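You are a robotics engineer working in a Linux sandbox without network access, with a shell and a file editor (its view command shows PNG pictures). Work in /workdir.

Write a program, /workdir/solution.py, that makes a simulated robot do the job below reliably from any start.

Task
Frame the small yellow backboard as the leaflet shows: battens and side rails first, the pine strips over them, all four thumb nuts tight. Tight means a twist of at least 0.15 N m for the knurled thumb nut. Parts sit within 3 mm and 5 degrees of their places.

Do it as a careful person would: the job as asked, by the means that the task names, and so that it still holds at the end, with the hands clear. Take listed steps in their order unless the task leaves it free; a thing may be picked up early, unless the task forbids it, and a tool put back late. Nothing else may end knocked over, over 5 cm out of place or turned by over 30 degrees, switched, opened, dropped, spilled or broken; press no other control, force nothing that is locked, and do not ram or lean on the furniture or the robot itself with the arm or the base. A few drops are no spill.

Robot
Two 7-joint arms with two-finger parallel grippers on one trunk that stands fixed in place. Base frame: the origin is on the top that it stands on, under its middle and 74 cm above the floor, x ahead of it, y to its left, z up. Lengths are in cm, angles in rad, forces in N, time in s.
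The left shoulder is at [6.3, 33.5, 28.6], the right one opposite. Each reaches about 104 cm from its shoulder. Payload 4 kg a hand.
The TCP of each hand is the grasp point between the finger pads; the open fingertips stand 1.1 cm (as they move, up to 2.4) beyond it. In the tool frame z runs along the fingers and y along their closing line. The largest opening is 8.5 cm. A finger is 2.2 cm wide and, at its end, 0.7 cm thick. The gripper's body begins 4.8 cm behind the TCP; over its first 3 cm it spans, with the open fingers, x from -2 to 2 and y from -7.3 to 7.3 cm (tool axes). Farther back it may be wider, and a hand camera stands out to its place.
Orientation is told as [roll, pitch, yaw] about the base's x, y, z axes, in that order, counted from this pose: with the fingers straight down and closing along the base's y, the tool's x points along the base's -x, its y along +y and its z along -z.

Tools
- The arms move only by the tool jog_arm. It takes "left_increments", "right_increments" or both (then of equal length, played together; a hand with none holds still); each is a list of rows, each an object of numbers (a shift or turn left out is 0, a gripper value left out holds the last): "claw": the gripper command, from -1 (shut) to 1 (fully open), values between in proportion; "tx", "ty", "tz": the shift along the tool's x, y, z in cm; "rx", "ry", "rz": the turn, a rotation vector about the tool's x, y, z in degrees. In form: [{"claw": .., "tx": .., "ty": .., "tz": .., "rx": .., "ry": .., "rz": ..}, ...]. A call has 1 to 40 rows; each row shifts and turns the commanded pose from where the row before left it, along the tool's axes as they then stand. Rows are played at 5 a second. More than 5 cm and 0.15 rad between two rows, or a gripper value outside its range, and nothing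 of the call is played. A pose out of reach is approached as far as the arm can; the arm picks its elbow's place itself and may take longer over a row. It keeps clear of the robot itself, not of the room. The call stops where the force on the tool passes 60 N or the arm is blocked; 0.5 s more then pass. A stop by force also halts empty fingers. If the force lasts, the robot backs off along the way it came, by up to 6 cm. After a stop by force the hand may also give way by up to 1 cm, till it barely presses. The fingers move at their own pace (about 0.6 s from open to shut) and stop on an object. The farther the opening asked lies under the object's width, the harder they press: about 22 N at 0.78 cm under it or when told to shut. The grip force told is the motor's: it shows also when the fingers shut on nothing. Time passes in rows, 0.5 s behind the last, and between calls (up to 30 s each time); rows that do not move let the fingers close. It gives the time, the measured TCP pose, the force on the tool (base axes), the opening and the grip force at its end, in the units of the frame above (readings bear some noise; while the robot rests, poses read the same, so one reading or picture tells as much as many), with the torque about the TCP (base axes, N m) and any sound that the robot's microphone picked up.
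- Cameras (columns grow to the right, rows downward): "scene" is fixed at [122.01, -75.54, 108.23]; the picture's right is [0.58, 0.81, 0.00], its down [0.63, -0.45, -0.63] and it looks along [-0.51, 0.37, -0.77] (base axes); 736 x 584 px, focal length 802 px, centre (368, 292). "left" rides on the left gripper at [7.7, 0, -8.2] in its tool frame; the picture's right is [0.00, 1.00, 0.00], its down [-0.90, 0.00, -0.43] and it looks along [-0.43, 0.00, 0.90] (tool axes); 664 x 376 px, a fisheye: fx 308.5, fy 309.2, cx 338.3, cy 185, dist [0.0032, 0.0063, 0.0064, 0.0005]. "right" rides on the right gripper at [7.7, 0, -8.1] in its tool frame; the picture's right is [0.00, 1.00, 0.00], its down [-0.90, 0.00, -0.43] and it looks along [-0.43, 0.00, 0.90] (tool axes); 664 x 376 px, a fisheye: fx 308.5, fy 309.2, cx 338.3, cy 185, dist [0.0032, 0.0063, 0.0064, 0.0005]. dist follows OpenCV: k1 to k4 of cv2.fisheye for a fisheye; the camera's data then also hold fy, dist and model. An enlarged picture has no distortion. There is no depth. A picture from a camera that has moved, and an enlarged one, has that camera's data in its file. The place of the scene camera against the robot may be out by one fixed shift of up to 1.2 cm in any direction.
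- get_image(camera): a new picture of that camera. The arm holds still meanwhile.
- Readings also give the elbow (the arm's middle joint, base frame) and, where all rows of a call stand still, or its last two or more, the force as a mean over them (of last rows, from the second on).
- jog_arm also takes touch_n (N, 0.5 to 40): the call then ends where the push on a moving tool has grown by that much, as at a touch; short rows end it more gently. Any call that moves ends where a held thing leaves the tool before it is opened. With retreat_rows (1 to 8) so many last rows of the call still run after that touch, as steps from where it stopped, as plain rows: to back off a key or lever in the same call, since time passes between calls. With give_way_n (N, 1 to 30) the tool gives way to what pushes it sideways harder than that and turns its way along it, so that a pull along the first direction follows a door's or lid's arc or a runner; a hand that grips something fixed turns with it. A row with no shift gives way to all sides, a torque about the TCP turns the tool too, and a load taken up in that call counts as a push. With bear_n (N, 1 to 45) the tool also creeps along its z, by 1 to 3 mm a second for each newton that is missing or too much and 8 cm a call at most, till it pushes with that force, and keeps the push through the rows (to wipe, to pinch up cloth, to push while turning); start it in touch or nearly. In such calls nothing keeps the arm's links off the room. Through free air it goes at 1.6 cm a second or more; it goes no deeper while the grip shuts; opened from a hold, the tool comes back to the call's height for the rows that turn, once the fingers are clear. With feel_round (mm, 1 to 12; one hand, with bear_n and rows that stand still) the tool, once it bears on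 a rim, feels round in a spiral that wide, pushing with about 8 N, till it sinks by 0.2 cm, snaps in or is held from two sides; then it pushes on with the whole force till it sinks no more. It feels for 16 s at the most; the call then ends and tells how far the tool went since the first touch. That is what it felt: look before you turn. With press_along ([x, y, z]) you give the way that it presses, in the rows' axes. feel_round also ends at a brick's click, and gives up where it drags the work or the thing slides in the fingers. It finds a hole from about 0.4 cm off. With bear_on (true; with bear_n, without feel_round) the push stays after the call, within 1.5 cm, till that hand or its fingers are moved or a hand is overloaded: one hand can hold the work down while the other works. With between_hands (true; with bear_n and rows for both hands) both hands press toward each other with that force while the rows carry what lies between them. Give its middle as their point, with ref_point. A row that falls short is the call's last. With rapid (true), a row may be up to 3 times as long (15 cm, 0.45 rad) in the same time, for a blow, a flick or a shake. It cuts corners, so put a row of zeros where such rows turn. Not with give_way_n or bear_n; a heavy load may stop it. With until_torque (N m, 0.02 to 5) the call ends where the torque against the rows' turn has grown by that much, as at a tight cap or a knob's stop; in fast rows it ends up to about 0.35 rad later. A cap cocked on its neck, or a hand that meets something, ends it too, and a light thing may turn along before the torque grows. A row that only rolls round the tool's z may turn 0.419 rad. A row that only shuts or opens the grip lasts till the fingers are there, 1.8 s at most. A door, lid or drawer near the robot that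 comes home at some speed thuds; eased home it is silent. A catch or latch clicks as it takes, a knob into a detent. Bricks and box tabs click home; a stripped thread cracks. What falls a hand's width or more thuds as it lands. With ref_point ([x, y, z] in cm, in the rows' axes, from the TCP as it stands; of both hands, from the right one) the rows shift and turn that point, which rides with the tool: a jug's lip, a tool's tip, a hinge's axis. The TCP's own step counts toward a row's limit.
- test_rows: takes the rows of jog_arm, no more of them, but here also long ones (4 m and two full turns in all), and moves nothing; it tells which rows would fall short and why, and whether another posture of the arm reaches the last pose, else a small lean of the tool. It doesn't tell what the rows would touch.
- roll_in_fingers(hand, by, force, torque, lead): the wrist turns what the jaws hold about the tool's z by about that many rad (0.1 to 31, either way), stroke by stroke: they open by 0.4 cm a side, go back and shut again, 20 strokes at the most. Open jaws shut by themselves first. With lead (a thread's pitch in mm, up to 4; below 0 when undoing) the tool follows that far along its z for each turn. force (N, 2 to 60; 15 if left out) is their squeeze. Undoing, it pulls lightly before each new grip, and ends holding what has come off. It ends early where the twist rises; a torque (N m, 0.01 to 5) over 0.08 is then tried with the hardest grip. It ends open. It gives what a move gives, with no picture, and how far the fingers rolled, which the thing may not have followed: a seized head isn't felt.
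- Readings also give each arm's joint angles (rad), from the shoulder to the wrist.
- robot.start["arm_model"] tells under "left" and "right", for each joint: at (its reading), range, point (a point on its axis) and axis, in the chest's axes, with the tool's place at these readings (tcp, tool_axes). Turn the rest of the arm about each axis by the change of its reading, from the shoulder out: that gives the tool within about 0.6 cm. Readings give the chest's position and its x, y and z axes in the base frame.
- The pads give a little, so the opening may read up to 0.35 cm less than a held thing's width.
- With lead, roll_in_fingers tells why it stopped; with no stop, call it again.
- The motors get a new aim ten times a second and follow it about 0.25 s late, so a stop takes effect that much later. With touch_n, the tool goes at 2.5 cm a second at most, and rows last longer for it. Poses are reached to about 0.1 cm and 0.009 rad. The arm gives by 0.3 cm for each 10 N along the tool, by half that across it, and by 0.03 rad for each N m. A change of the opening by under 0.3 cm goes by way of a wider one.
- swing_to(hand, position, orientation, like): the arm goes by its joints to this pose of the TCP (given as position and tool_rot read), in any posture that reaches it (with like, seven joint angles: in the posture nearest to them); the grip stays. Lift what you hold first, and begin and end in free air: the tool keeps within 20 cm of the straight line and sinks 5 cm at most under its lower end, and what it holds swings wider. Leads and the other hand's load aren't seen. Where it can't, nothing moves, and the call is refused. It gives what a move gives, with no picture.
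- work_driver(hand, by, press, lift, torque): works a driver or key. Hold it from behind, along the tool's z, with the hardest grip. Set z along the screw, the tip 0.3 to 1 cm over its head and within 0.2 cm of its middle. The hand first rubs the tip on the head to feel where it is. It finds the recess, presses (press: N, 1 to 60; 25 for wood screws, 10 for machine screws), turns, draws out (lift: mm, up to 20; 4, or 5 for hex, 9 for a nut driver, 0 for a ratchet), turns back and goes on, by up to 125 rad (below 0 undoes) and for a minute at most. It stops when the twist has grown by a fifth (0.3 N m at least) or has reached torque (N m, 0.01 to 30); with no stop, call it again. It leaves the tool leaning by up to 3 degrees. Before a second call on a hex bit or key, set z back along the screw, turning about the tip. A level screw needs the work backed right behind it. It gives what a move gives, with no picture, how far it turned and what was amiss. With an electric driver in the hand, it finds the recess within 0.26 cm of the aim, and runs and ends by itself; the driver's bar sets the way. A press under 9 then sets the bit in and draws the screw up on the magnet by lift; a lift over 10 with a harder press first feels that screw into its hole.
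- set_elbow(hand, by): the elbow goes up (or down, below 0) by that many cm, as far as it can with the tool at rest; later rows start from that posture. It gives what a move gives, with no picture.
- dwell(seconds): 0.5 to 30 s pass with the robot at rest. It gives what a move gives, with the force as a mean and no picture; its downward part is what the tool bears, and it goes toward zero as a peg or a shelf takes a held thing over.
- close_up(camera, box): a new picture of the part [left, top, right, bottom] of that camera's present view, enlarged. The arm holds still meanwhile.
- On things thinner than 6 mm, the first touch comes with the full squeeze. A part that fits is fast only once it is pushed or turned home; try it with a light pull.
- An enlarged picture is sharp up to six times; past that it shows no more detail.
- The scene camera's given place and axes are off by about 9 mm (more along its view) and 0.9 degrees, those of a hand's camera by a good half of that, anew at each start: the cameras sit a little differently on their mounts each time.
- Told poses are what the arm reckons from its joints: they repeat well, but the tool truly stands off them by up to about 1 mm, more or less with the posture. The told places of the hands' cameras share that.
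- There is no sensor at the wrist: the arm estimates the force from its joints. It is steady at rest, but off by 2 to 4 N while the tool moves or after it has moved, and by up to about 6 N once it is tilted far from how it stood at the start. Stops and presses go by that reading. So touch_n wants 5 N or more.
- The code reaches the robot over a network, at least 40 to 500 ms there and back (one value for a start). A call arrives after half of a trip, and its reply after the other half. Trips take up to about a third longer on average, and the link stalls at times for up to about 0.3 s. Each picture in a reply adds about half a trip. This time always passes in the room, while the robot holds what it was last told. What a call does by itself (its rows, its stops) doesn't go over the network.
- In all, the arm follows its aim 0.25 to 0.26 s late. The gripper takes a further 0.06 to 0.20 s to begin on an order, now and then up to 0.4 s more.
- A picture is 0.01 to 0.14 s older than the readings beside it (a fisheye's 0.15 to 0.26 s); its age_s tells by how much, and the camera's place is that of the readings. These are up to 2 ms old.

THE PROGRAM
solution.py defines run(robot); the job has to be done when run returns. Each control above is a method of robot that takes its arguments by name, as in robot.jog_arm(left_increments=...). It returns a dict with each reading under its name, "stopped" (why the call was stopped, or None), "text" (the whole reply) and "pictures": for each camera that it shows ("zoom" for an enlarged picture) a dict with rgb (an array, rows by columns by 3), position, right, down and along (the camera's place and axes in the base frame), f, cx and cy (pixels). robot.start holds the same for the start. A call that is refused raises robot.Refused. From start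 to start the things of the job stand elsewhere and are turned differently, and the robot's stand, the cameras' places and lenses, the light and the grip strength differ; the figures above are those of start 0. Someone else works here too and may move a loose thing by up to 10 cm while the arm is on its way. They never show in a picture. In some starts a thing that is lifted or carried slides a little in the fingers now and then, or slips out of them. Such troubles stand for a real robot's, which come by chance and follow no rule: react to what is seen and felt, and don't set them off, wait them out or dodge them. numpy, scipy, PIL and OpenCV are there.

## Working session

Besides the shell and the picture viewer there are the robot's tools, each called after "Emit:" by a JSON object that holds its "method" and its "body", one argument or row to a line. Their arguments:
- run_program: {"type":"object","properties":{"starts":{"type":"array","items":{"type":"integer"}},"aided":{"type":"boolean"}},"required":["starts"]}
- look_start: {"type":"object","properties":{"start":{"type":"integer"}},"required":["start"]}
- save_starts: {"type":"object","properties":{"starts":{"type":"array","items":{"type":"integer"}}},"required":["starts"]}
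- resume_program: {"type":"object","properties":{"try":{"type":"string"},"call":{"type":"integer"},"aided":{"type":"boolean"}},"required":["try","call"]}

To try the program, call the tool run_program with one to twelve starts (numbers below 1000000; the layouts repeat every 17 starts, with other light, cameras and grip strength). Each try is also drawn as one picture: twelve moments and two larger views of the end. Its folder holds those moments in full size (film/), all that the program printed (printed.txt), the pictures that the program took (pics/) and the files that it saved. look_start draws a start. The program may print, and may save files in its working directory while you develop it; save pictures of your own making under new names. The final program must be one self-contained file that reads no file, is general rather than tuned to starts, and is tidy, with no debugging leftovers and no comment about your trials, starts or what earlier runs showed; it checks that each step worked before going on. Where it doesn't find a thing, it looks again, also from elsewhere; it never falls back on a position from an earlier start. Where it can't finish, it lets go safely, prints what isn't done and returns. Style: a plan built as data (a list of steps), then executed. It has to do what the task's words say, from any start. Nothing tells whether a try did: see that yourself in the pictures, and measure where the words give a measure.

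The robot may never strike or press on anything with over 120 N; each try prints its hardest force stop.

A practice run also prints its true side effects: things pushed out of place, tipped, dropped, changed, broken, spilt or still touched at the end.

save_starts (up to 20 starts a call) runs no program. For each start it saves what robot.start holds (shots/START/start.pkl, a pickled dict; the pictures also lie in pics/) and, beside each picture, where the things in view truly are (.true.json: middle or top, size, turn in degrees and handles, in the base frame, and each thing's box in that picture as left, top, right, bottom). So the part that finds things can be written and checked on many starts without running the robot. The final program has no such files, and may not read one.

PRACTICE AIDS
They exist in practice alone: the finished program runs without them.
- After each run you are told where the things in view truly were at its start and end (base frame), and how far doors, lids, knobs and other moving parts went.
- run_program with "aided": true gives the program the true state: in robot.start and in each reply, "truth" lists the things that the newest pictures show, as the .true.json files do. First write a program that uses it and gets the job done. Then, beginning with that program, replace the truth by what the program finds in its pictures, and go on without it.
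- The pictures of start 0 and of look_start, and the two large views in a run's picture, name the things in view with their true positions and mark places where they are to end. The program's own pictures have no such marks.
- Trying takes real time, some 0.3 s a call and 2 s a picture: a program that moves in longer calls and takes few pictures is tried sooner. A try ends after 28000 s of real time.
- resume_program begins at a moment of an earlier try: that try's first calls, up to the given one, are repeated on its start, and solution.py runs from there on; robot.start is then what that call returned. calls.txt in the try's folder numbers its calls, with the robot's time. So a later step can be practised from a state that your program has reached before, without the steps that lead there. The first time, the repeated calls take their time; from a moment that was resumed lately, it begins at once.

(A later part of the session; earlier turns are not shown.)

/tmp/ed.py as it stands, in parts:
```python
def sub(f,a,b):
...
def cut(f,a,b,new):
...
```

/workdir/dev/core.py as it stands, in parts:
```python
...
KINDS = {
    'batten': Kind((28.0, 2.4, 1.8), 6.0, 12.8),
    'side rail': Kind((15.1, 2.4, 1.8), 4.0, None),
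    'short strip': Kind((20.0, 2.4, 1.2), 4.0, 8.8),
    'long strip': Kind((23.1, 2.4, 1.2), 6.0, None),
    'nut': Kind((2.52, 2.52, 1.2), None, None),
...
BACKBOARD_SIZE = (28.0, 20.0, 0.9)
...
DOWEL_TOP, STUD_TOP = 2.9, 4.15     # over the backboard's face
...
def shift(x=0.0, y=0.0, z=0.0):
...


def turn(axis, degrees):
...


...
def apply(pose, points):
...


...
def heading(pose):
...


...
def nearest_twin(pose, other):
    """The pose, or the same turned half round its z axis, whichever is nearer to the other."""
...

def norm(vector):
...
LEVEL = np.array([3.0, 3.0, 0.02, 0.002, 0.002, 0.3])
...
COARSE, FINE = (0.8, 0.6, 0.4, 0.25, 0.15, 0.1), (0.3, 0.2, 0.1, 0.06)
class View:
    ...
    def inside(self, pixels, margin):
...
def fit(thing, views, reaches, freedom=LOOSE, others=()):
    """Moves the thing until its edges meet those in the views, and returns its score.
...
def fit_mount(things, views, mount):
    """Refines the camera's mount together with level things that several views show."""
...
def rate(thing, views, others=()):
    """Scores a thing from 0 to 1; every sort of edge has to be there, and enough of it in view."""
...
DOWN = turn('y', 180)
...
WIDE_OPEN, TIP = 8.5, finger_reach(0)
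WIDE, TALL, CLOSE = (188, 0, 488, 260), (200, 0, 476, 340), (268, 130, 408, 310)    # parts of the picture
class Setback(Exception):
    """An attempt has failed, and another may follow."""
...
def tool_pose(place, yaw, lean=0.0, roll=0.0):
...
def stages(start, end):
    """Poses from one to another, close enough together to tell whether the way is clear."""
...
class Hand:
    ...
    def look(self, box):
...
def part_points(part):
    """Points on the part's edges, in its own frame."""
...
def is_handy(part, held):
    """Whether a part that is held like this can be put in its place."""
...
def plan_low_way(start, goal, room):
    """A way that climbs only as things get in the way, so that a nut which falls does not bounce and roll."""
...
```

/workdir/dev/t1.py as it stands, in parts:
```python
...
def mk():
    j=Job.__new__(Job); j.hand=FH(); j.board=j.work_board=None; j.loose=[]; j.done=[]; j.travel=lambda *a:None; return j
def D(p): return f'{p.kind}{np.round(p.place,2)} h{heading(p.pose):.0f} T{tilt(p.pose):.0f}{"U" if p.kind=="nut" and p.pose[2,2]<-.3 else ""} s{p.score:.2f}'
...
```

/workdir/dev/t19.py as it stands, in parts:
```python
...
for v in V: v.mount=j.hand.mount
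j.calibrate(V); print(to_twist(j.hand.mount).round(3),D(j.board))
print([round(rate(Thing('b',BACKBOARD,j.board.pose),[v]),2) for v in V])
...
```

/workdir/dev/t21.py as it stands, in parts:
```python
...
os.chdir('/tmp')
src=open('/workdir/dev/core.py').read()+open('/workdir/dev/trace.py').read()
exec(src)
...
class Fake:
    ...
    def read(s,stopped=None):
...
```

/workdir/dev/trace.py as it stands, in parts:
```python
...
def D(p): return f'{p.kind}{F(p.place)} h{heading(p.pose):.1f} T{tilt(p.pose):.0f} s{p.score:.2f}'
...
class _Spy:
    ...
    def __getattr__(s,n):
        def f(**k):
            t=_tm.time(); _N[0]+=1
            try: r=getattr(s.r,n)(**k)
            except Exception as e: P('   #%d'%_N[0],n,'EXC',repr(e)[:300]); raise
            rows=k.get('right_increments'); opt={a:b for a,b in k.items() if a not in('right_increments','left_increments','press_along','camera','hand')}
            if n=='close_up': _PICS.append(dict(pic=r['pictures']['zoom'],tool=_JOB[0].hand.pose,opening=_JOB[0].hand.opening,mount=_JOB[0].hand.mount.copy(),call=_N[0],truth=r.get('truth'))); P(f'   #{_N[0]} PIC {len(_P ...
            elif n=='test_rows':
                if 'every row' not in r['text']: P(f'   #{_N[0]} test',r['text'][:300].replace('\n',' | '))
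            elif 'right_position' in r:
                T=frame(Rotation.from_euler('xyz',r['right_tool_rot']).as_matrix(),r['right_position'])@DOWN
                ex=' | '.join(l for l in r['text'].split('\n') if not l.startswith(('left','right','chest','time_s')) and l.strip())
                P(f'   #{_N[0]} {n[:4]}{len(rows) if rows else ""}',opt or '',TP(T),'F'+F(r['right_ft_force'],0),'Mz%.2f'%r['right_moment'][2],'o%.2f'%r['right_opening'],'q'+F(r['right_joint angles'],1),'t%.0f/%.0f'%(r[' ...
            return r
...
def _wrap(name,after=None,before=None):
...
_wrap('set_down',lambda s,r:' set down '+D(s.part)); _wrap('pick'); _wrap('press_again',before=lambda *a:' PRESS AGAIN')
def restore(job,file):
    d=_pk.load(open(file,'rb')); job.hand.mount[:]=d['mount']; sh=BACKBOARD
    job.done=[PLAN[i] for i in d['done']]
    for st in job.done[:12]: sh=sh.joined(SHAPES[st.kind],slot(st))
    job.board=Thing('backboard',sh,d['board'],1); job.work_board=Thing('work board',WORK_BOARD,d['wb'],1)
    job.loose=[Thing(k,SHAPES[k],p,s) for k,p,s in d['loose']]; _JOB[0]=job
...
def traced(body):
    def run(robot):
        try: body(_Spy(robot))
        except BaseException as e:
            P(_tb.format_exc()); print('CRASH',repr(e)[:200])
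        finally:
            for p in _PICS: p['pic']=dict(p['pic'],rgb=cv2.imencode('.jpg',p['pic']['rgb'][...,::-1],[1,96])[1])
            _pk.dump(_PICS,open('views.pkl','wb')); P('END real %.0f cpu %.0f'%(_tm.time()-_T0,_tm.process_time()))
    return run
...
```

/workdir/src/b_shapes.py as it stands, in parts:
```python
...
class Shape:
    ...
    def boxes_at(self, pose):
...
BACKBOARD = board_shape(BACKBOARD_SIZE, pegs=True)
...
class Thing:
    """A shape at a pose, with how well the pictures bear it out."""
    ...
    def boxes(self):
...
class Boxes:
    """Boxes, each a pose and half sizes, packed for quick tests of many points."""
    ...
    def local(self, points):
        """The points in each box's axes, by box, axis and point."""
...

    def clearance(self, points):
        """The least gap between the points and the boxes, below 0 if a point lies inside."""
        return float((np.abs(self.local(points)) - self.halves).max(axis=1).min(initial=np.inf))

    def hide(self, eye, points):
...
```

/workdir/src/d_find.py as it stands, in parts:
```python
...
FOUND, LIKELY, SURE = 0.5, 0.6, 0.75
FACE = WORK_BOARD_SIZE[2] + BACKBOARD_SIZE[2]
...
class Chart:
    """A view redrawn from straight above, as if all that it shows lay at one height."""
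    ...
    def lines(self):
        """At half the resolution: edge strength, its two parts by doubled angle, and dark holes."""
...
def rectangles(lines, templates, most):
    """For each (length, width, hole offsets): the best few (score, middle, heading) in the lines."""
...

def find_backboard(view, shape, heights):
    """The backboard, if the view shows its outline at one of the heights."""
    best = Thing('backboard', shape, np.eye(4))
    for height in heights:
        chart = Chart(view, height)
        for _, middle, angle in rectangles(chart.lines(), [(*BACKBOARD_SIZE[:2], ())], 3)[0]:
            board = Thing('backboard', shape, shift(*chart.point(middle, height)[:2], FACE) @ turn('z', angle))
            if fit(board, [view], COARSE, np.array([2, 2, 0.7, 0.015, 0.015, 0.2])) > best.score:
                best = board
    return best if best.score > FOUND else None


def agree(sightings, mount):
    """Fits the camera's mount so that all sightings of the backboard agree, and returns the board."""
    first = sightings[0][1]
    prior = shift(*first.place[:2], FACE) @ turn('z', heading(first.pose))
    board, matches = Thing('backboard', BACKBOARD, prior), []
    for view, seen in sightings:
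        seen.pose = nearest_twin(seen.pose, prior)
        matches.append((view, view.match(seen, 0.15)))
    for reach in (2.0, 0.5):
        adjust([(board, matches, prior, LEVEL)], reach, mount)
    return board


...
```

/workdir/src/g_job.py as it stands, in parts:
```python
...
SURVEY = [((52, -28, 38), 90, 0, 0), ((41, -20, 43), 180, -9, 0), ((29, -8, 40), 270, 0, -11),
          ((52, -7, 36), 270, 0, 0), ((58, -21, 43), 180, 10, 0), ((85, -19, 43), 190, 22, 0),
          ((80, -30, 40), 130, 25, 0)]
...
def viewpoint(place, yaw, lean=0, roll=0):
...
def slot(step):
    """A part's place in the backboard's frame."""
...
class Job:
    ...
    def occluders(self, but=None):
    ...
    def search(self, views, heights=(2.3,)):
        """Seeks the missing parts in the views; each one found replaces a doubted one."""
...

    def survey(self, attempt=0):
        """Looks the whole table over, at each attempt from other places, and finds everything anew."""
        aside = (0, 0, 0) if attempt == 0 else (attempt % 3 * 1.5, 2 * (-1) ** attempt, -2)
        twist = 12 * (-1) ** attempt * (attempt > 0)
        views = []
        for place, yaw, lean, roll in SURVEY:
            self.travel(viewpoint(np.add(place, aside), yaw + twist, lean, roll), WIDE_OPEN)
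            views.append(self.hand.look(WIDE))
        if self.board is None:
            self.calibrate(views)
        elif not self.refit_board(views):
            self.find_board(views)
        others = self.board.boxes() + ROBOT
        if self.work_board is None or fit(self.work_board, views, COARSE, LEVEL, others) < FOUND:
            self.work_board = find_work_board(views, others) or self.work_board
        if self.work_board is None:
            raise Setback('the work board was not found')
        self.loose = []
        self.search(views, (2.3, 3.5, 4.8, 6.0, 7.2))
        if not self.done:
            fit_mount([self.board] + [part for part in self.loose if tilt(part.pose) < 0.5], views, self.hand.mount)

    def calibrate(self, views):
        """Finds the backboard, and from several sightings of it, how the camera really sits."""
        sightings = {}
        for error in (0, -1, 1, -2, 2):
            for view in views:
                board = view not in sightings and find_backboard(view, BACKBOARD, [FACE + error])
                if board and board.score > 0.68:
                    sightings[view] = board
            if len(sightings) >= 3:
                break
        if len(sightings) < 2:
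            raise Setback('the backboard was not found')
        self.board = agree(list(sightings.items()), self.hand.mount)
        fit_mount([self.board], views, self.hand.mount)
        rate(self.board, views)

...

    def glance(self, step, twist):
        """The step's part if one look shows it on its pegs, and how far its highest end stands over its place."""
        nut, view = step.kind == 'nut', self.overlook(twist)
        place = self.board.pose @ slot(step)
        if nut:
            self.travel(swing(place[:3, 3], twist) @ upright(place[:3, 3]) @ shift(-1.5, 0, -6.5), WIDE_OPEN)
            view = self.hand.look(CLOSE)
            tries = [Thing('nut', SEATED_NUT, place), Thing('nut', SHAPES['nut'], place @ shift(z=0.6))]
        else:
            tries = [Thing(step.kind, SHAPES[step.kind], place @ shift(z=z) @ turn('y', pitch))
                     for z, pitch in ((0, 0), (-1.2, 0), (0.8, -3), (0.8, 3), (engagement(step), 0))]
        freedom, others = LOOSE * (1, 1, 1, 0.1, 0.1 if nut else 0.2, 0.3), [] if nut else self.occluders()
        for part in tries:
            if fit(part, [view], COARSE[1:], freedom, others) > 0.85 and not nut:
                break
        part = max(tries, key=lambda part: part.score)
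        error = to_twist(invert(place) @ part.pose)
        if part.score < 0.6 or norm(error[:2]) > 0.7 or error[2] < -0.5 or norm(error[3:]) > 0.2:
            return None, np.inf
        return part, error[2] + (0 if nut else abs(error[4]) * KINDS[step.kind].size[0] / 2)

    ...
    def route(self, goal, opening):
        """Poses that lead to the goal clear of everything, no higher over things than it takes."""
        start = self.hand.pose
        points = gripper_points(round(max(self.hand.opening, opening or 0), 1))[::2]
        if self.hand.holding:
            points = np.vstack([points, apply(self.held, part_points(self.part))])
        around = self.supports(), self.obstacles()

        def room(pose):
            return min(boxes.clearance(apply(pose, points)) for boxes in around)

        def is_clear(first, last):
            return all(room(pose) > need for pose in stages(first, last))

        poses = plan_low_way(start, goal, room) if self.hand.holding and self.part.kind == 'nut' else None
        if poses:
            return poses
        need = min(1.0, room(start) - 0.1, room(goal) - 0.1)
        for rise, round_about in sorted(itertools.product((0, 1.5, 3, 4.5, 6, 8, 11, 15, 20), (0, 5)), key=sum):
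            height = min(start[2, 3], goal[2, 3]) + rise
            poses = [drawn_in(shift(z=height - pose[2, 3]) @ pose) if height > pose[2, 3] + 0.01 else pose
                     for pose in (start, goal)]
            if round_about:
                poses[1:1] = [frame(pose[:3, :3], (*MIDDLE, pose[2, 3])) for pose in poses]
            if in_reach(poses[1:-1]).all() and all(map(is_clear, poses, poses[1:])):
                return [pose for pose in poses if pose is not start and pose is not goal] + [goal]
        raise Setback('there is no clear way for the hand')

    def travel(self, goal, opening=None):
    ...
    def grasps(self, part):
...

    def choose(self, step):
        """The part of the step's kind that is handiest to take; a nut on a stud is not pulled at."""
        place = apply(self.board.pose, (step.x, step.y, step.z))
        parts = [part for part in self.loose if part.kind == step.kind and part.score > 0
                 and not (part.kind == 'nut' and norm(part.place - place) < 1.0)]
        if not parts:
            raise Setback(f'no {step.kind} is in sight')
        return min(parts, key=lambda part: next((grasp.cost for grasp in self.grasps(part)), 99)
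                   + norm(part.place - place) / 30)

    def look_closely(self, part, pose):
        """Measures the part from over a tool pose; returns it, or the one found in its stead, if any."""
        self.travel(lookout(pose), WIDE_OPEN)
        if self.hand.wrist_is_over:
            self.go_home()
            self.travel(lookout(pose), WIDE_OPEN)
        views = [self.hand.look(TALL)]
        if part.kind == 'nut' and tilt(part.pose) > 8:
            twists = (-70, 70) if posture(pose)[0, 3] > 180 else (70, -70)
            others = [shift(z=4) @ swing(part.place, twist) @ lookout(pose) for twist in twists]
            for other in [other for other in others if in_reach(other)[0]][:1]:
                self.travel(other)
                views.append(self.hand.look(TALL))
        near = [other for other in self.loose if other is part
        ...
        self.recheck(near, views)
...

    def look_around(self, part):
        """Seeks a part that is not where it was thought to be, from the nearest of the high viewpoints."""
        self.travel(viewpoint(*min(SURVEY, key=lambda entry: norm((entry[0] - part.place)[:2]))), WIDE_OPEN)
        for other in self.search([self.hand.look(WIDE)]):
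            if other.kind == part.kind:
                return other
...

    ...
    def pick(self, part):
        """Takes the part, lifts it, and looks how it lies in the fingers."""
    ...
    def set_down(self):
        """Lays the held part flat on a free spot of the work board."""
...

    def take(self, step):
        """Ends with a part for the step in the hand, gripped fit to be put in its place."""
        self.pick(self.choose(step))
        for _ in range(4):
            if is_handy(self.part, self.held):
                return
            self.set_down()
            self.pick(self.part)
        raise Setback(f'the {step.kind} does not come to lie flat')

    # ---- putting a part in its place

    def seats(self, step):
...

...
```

View /workdir/dev/m0.png

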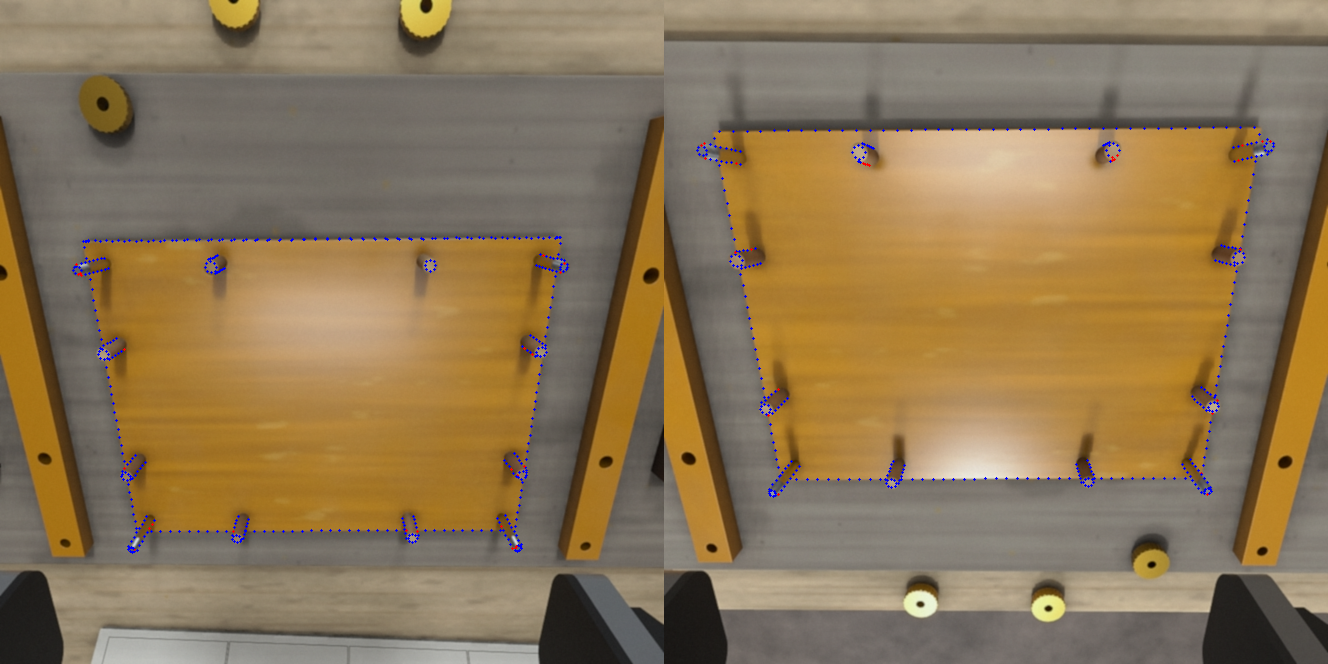

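```bash
cd /workdir/dev; cat ed.py; cat > e.py <<'EOF'
from ed import *
sub('src/b_shapes.py','''    def clearance(self, points):
        """The least gap between the points and the boxes, below 0 if a point lies inside."""
        return float((np.abs(self.local(points)) - self.halves).max(axis=1).min(initial=np.inf))
''','''    def gaps(self, points):
        """For each box, the least gap to the points, below 0 if a point lies inside."""
        return (np.abs(self.local(points)) - self.halves).max(axis=1).min(axis=1)

    def clearance(self, points):
        return float(self.gaps(points).min(initial=np.inf))
''')
cut('src/d_find.py','def find_backboard','def agree','''def find_backboard(view, shape, face, rises=(0,)):
    """The backboard with its face at about this height, if the view shows its outline at a rise over that."""
    best = Thing('backboard', shape, np.eye(4))
    for rise in rises:
        chart = Chart(view, face + rise)
        for _, middle, angle in rectangles(chart.lines(), [(*BACKBOARD_SIZE[:2], ())], 3)[0]:
            board = Thing('backboard', shape, shift(*middle, face) @ turn('z', angle))
            if fit(board, [view], COARSE, np.array([2, 2, 1, 0.02, 0.02, 0.2])) > best.score:
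                best = board
    return best if best.score > FOUND else None


''')
sub('src/d_find.py','for reach in (2.0, 0.5):','for reach in (4.0, 2.0, 0.5):')
sub('src/g_job.py','''        views = []
        for place, yaw, lean, roll in SURVEY:
            self.travel(viewpoint(np.add(place, aside), yaw + twist, lean, roll), WIDE_OPEN)
            views.append(self.hand.look(WIDE))
        if self.board is None:
            self.calibrate(views)
        elif not self.refit_board(views):
            self.find_board(views)
''','''        views = [self.look_from(np.add(place, aside), yaw + twist, lean, roll) for place, yaw, lean, roll in SURVEY]
        if not (self.find_board(views) if self.board else self.calibrate(views, 0.68 - 0.02 * attempt)):
            raise Setback('the backboard was not found')
''')
sub('src/g_job.py','''    def survey(self, attempt=0):''','''    def look_from(self, *stance):
        """A wide view from a viewpoint, less what a held part hides."""
        hand = self.hand
        self.travel(viewpoint(*stance), None if hand.holding else WIDE_OPEN)
        view = hand.look(WIDE)
        if hand.holding:
            view.gripper += self.part.shape.boxes_at(hand.pose @ self.held)
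        return view

    def survey(self, attempt=0):''')
cut('src/g_job.py','    def calibrate(self','    def glance','''    def calibrate(self, views, least):
        """Finds the backboard, and from its sightings how the camera really sits; returns whether that worked."""
        sightings, mount = {}, self.hand.mount
        mount[:] = np.eye(4)
        for error in (0, -1, 1, -2, 2, -3, 3):
            for view in views:
                board = view not in sightings and find_backboard(view, BACKBOARD, FACE + error)
                if board and board.score > least:
                    sightings[view] = board
            if len(sightings) >= 3:
                break
        if len(sightings) >= 2:
            board = agree(list(sightings.items()), mount)
            fit_mount([board], views, mount)
            if rate(board, views) > least - 0.05:
                self.board = board
        return self.board is not None

    def refit_board(self, views, pose):
        board = Thing('backboard', self.board.shape, pose)
        if fit(board, views, COARSE, LEVEL * (1, 1, 3, 1, 1, 1), self.occluders(self.board)) > FOUND:
            self.board = board
        return self.board is board

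    def find_board(self, views):
        """Measures the backboard where it was, or else wherever the views show it; returns whether they do."""
        if self.refit_board(views, self.board.pose):
            return True
        boards = [find_backboard(view, self.board.shape, FACE, (0, 1.8, 3.0)) for view in views]
        best = max(filter(None, boards), key=lambda board: board.score, default=None)
        if best is not None:
            self.board.pose = nearest_twin(shift(*best.place[:2], FACE) @ turn('z', heading(best.pose)),
                                           self.board.pose)
            self.refit_board(views, self.board.pose)
        return best is not None

    def overlook(self, twist=0):
        """Measures the backboard from above; if it is not there, seeks it from the other viewpoints."""
        yaw = 180 + twist if twist else np.clip(heading(self.hand.pose @ DOWN) % 360, 80, 280)
        for stance in [(self.board.place + (0, 0, 33) + 9 * tool_pose((0, 0, 0), yaw)[:3, 0], yaw), *SURVEY]:
            view = self.look_from(*stance)
            if self.find_board([view]):
                return view
        raise Setback('the backboard was not found')

''')
cut('src/g_job.py','        def room(pose):','        for rise, round_about','''        def gaps(pose):
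            return np.concatenate([boxes.gaps(apply(pose, points)) for boxes in around])

        def is_clear(first, last):
            return all((gaps(pose) > needs).all() for pose in stages(first, last))

        if self.hand.holding and self.part.kind == 'nut':
            poses = plan_low_way(start, goal, lambda pose: gaps(pose).min())
            if poses:
                return poses
        at_ends = np.minimum(gaps(start), gaps(goal)) - 0.1
        needs = np.minimum(at_ends, np.clip(at_ends.min(), 0.4, 1.0))
''')
cut('src/g_job.py','    def choose(self','    def look_closely','''    def takeable(self, step):
        """The loose parts that are in sight, but for a nut on the step's stud, which is not pulled at."""
        place = apply(self.board.pose, (step.x, step.y, step.z))
        return [part for part in self.loose
                if part.score > 0 and not (part.kind == step.kind == 'nut' and norm(part.place - place) < 1.0)]

    def in_the_way(self, step):
        """The loose parts that lie where the step's part and the fingers go, or stand up over the pegs."""
        length, width, height = KINDS[step.kind].size
        over = self.board.pose @ slot(step) @ shift(z=10.6 - height / 2)
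        zone = Boxes([(over, (length / 2, width / 2, 10)), (over, (2.8, 2.6, 10)),
                      (self.board.pose @ shift(z=STUD_TOP + 10), (*np.divide(BACKBOARD_SIZE[:2], 2), 10))])
        return [part for part in self.takeable(step) if zone.clearance(apply(part.pose, part_points(part))) < 0]

    def choose(self, step):
        """The part to take next: one that is in the way, or else the handiest of the step's kind."""
        place = apply(self.board.pose, (step.x, step.y, step.z))
        parts = self.in_the_way(step) or [part for part in self.takeable(step) if part.kind == step.kind]
        if not parts:
            raise Setback(f'no {step.kind} is in sight')
        return min(parts, key=lambda part: next((grasp.cost for grasp in self.grasps(part)), 99)
                   + norm(part.place - place) / 30)

''')
sub('src/g_job.py','''        self.travel(viewpoint(*min(SURVEY, key=lambda entry: norm((entry[0] - part.place)[:2]))), WIDE_OPEN)
        for other in self.search([self.hand.look(WIDE)]):''','''        view = self.look_from(*min(SURVEY, key=lambda stance: norm((stance[0] - part.place)[:2])))
        for other in self.search([view]):''')
cut('src/g_job.py','    def take(self','    # ---- putting','''    def take(self, step):
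        """Ends with the step's place clear and a part for it in the hand, gripped fit to be put there."""
        self.pick(self.choose(step))
        for _ in range(5):
            is_due = self.part.kind == step.kind and not self.in_the_way(step)
            if is_due and is_handy(self.part, self.held):
                return
            self.set_down()
            self.pick(self.part if is_due else self.choose(step))
        raise Setback(f'the {step.kind} does not come to lie flat')

''')
EOF
python3 e.py; cd ..; dev/build.sh -n; cd dev; sed -i 's/j.calibrate(V)/j.calibrate(V,.68)/' t19.py; python3 t18.py 023_start1014; cat t20.py
```

```text
def sub(f,a,b):
    f='/workdir/'+f; s=open(f).read(); assert s.count(a)==1,(f,a,s.count(a)); open(f,'w').write(s.replace(a,b))
def cut(f,a,b,new):
    f='/workdir/'+f; s=open(f).read(); assert s.count(a)==1,(f,a); i=s.index(a); j=s.index(b,i+1) if b else len(s); open(f,'w').write(s[:i]+new+s[j:])
import 80
views 171
find_backboard 171
find_backboard 171
find_backboard 172
find_backboard 179
find_backboard 179
find_backboard 184
find_backboard 188
find_backboard 188
find_backboard 188
find_backboard 188
find_backboard 188
find_backboard 188
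find_backboard 188
find_backboard 188
find_backboard 188
find_backboard 188
find_backboard 188
find_backboard 189
find_backboard 189
find_backboard 191
find_backboard 194
find_backboard 204
find_backboard 204
find_backboard 204
find_backboard 204
find_backboard 204
find_backboard 204
find_backboard 204
find_backboard 204
find_backboard 204
find_backboard 204
find_work_board 234
find_parts 283
66.54064059257507 283 []
batten[ 71.11 -17.13   1.83] h90 T0 s0.87
batten[ 33.1  -17.09   1.76] h90 T0 s0.85
short strip[ 85.69 -21.73   1.5 ] h93 T0 s0.90
short strip[ 22.12 -17.09   1.48] h90 T0 s0.88
long strip[ 90.62 -16.23   1.47] h91 T0 s0.81
long strip[ 16.7  -17.11   1.57] h90 T2 s0.84
side rail[ 27.59 -17.1    1.73] h90 T0 s0.82
side rail[ 76.61 -17.12   1.82] h90 T0 s0.78
nut[ 63.8  -31.5    1.52] h1 T0 s0.88
nut[ 46.99 -35.91   0.66] h3 T0 s0.83
nut[ 11.54 -18.1    1.08] h-90 T45 s0.76
nut[ 56.74 -36.27   0.65] h-14 T0 s0.79
from t1 import *
import multiprocessing as mp, io, contextlib, resource
def one(run):
    try:
        V=loadv(run); j=mk(); j.hand.q=[V[k] for k in range(7)]; t=time.process_time(); j.survey(0)
    except Exception as e: return f'{run} {e!r}'
    T=truth(int(run.split('start')[1])); sc=[p.score for p in j.loose]
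    err=max(min(norm(p.place-c) for k,c,_,_ in T if k==p.kind) for p in j.loose)
    old=re.search(r'SURVEY mount(\S+)',open(f'/workdir/runs/{run}/out.txt').read())[1]
    return f'{run} {time.process_time()-t:.0f}s {resource.getrusage(resource.RUSAGE_SELF).ru_maxrss//1024}MB min{min(sc):.2f} med{np.median(sc):.2f} err{err:.2f} dm{norm((to_twist(j.hand.mount)-eval(old))[:3]):.2f} {j.missing() or ""}'+' '.join(cmp(j,T))
if __name__=='__main__':
    runs=[d.split('/')[-2] for a in sys.argv[1:] for d in sorted(glob.glob(f'/workdir/runs/{a}*/views.pkl'))]
    with mp.Pool(2,maxtasksperchild=1) as P:
        for r in P.imap(one,runs): print(r,flush=True)
```

```bash
cd /workdir/dev; python3 - <<'EOF'
import re
s=open('t1.py').read()
s=s.replace("j.loose=[]; j.done=[];","j.loose=[]; j.done=[]; j.part=None;")
open('t1.py','w').write(s)
EOF
timeout 560 python3 t20.py 019 020 022 2>&1 | cut -c1-200
```

```text
019_start238 32s 268MB min0.87 med0.93 err0.09 dm0.05 
019_start239 32s 253MB min0.85 med0.92 err0.07 dm0.02 
019_start240 35s 276MB min0.79 med0.88 err0.16 dm0.02 
019_start241 55s 282MB min0.82 med0.91 err0.11 dm0.01 
019_start242 32s 271MB min0.85 med0.92 err0.08 dm0.02 
019_start243 29s 269MB min0.78 med0.91 err0.11 dm0.04 
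019_start244 32s 270MB min0.76 med0.88 err0.10 dm0.03 
019_start245 30s 271MB min0.77 med0.85 err0.25 dm0.01 
019_start246 33s 267MB min0.80 med0.87 err0.29 dm0.02 
019_start248 31s 277MB min0.84 med0.90 err0.08 dm0.05 
019_start251 31s 274MB min0.85 med0.90 err0.08 dm0.01 
019_start253 28s 253MB min0.82 med0.90 err0.31 dm0.05 
020_start258 35s 277MB min0.74 med0.87 err0.13 dm0.02 
020_start262 31s 277MB min0.82 med0.90 err0.18 dm0.03 
020_start264 34s 283MB min0.72 med0.87 err0.16 dm0.04 
020_start266 41s 276MB min0.70 med0.81 err0.31 dm0.13 
020_start267 27s 274MB min0.83 med0.89 err0.22 dm0.01 
020_start268 30s 261MB min0.75 med0.78 err0.21 dm0.01 
020_start269 38s 270MB min0.78 med0.87 err0.12 dm0.03 
020_start271 34s 290MB min0.81 med0.88 err0.10 dm0.01 
022_start274 32s 271MB min0.80 med0.88 err0.23 dm0.02 
022_start275 33s 266MB min0.72 med0.87 err0.11 dm0.03 
022_start277 32s 278MB min0.68 med0.85 err0.09 dm0.01 
022_start278 50s 273MB min0.83 med0.92 err0.09 dm0.02 
022_start279 26s 268MB min0.80 med0.91 err0.21 dm0.03 
022_start281 29s 265MB min0.75 med0.86 err0.26 dm0.03 
022_start283 28s 267MB min0.75 med0.91 err0.10 dm0.02 
022_start284 27s 269MB min0.75 med0.83 err0.11 dm0.01 
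022_start286 28s 267MB min0.78 med0.88 err0.17 dm0.04 
022_start287 27s 276MB min0.84 med0.90 err0.21 dm0.01 
022_start288 28s 269MB min0.83 med0.89 err0.46 dm0.02  MISSED long strip[ 94.1 -23.8   1.2] yaw110.0 T7  GHOST long strip[ 93.68 -23.91   1.35] h110 T8 s0.85
```

```bash
cd /workdir; top -bn1 | head -12; timeout 100 python3 dev/t21.py 023_start1006 37 >/dev/null; cut -c1-250 /tmp/out.txt | grep -v '^   #.*\(jog_\|swin\|PIC\)' | sed -n 55,68p; cat dev/x3.py dev/f0.py dev/x5.py
```

```text
top - 05:22:24 up 11:18,  0 users,  load average: 1.82, 1.89, 1.19
Tasks: 80 total, 1 running, 79 sleep, 0 d-sleep, 0 stopped, 0 zombie
%Cpu(s):  2.3 us,  2.3 sy,  0.0 ni, 93.2 id,  0.0 wa,  0.0 hi,  0.0 si,  2.3 st 
MiB Mem :   3984.7 total,   3163.7 free,    369.1 used,    685.3 buff/cache     
MiB Swap:      0.0 total,      0.0 free,      0.0 used.   3615.7 avail Mem 

  PID USER      PR  NI    VIRT    RES    SHR S  %CPU  %MEM     TIME+ COMMAND
    1 root      10 -10   67500  14344  10072 S   0.0   0.4   3:10.02 process_a+
    2 root      20   0       0      0      0 S   0.0   0.0   0:00.01 kthreadd
    3 root      20   0       0      0      0 S   0.0   0.0   0:00.00 pool_work+
    4 root       0 -20       0      0      0 I   0.0   0.0   0:00.00 kworker/R+
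    5 root       0 -20       0      0      0 I   0.0   0.0   0:00.00 kworker/R+
  batten[32.91,-17.05,1.78] h90.0 T0 s0.94
  long strip[88.43,-13.14,1.38] h101.0 T0 s0.91
  short strip[21.92,-17.04,1.46] h90.0 T0 s0.89
  long strip[14.99,-13.04,1.44] h92.4 T0 s0.87
  side rail[76.41,-17.06,1.78] h90.0 T0 s0.90
  side rail[27.42,-17.04,1.77] h90.0 T0 s0.88
  batten[68.1,-15.34,4.44] h-71.6 T11 s0.93
  nut[43.71,-27.95,1.45] h-2.0 T0 s0.96
  nut[41.6,-33.65,1.15] h1.4 T51 s0.85
  nut[61.7,-34.24,1.27] h-0.2 T90 s0.83
  nut[71.05,-36.13,0.58] h-3.5 T0 s0.94
 grasp batten[68.1,-15.34,4.44] h-71.6 T11 s0.93 -> c0.5 [67.58,-13.79,6.53] yaw108.4 l-10.9 r-0.3 d65 o4.2 skew0 x2.0
   pic 094_zoom.json off 38.0
 recheck batten[68.1,-15.34,4.44] h-71.6 T11 s0.00
FULL=globals().get('FULL',1)
_rd=Job.run_down; _sg=Job.glance
def _short(self,step):
    if CORNERS.index((step.x,step.y))<FULL: return _rd(self,step)
    self.hand.holding=False
    self.hand.call('roll_in_fingers',hand='right',by=3,force=15,torque=TIGHT,lead=PITCH); self.hand.unwind(); self.release()
def _sight(self,step,twist):
    p,g=_sg(self,step,twist)
    if step.kind=='nut' and p is not None and CORNERS.index((step.x,step.y))>=FULL: g=0
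    return p,g
Job.run_down=_short; Job.glance=_sight
PLAN=PLAN[:12+FULL]
def _measure(job):
    step=PLAN[8]; nut,_=job.sight(step); h=job.hand
    pose=upright(nut.place+(0,0,TIP-0.3)); job.travel(shift(z=2.5)@pose,4.2); h.settle(shift(z=2.5)@pose,0,0.1); h.move(pose,step=0.6)
    for grip in (0,1):
        P('MEASURE grip',grip)
        if grip: h.pinch(False)
        for d in [1]*4+[-1]*10+[-3]*5+([3]*12 if grip else []):
            h.robot.r.jog_arm(right_increments=[{'rz':d},{}]); r=h.robot.r.jog_arm(right_increments=[{},{},{}]); _N[0]+=2; h.readings.update(r)
            print('%d:%.1f/%.2f'%(d,heading(h.pose@DOWN),r['right_moment'][2]),end=' ',file=_OUT)
        P('')
    job.release()
def _body(robot):
    job=Job(robot); job.get_ready()
    ok=all(job.see_to(step) for step in PLAN)
    if ok and FULL: _measure(job)
    job.withdraw(); print('done',len(job.done))
run=traced(_body)
FULL=0
def _body(robot):
    job=Job(robot); restore(job,'/workdir/runs/020_start264/state182.pkl')
    job.carry_out(PLAN[6],1)
    for k in (4,6):
        for tw in (0,-50,50): job.glance(PLAN[k],tw)
    for k in (8,9,10,11):
        for tw in (0,-50,50): job.glance(PLAN[k],tw)
    job.withdraw(); print('done',len(job.done))
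run=traced(_body)
```

```bash
cd /workdir/dev; cat > e.py <<'EOF'
from ed import *
sub('dev/trace.py',"_PICS.append(dict(pic=r['pictures']['zoom'],","_PICS.append(dict(pic=dict(r['pictures']['zoom'],rgb=cv2.imencode('.jpg',r['pictures']['zoom']['rgb'][...,::-1],[1,96])[1]),")
sub('dev/trace.py',"""            for p in _PICS: p['pic']=dict(p['pic'],rgb=cv2.imencode('.jpg',p['pic']['rgb'][...,::-1],[1,96])[1])
""","")
sub('dev/trace.py',"def restore(","_wrap('in_the_way',lambda s,r,st:' IN THE WAY '+'; '.join(D(p) for p in r) if r else ' way clear')\ndef restore(")
EOF
python3 e.py; cd ..
dev/build.sh dev/trace.py dev/f0.py dev/x3.py; python3 -c "import ast;ast.parse(open('solution.py').read())"
```

```text
(no output)
```

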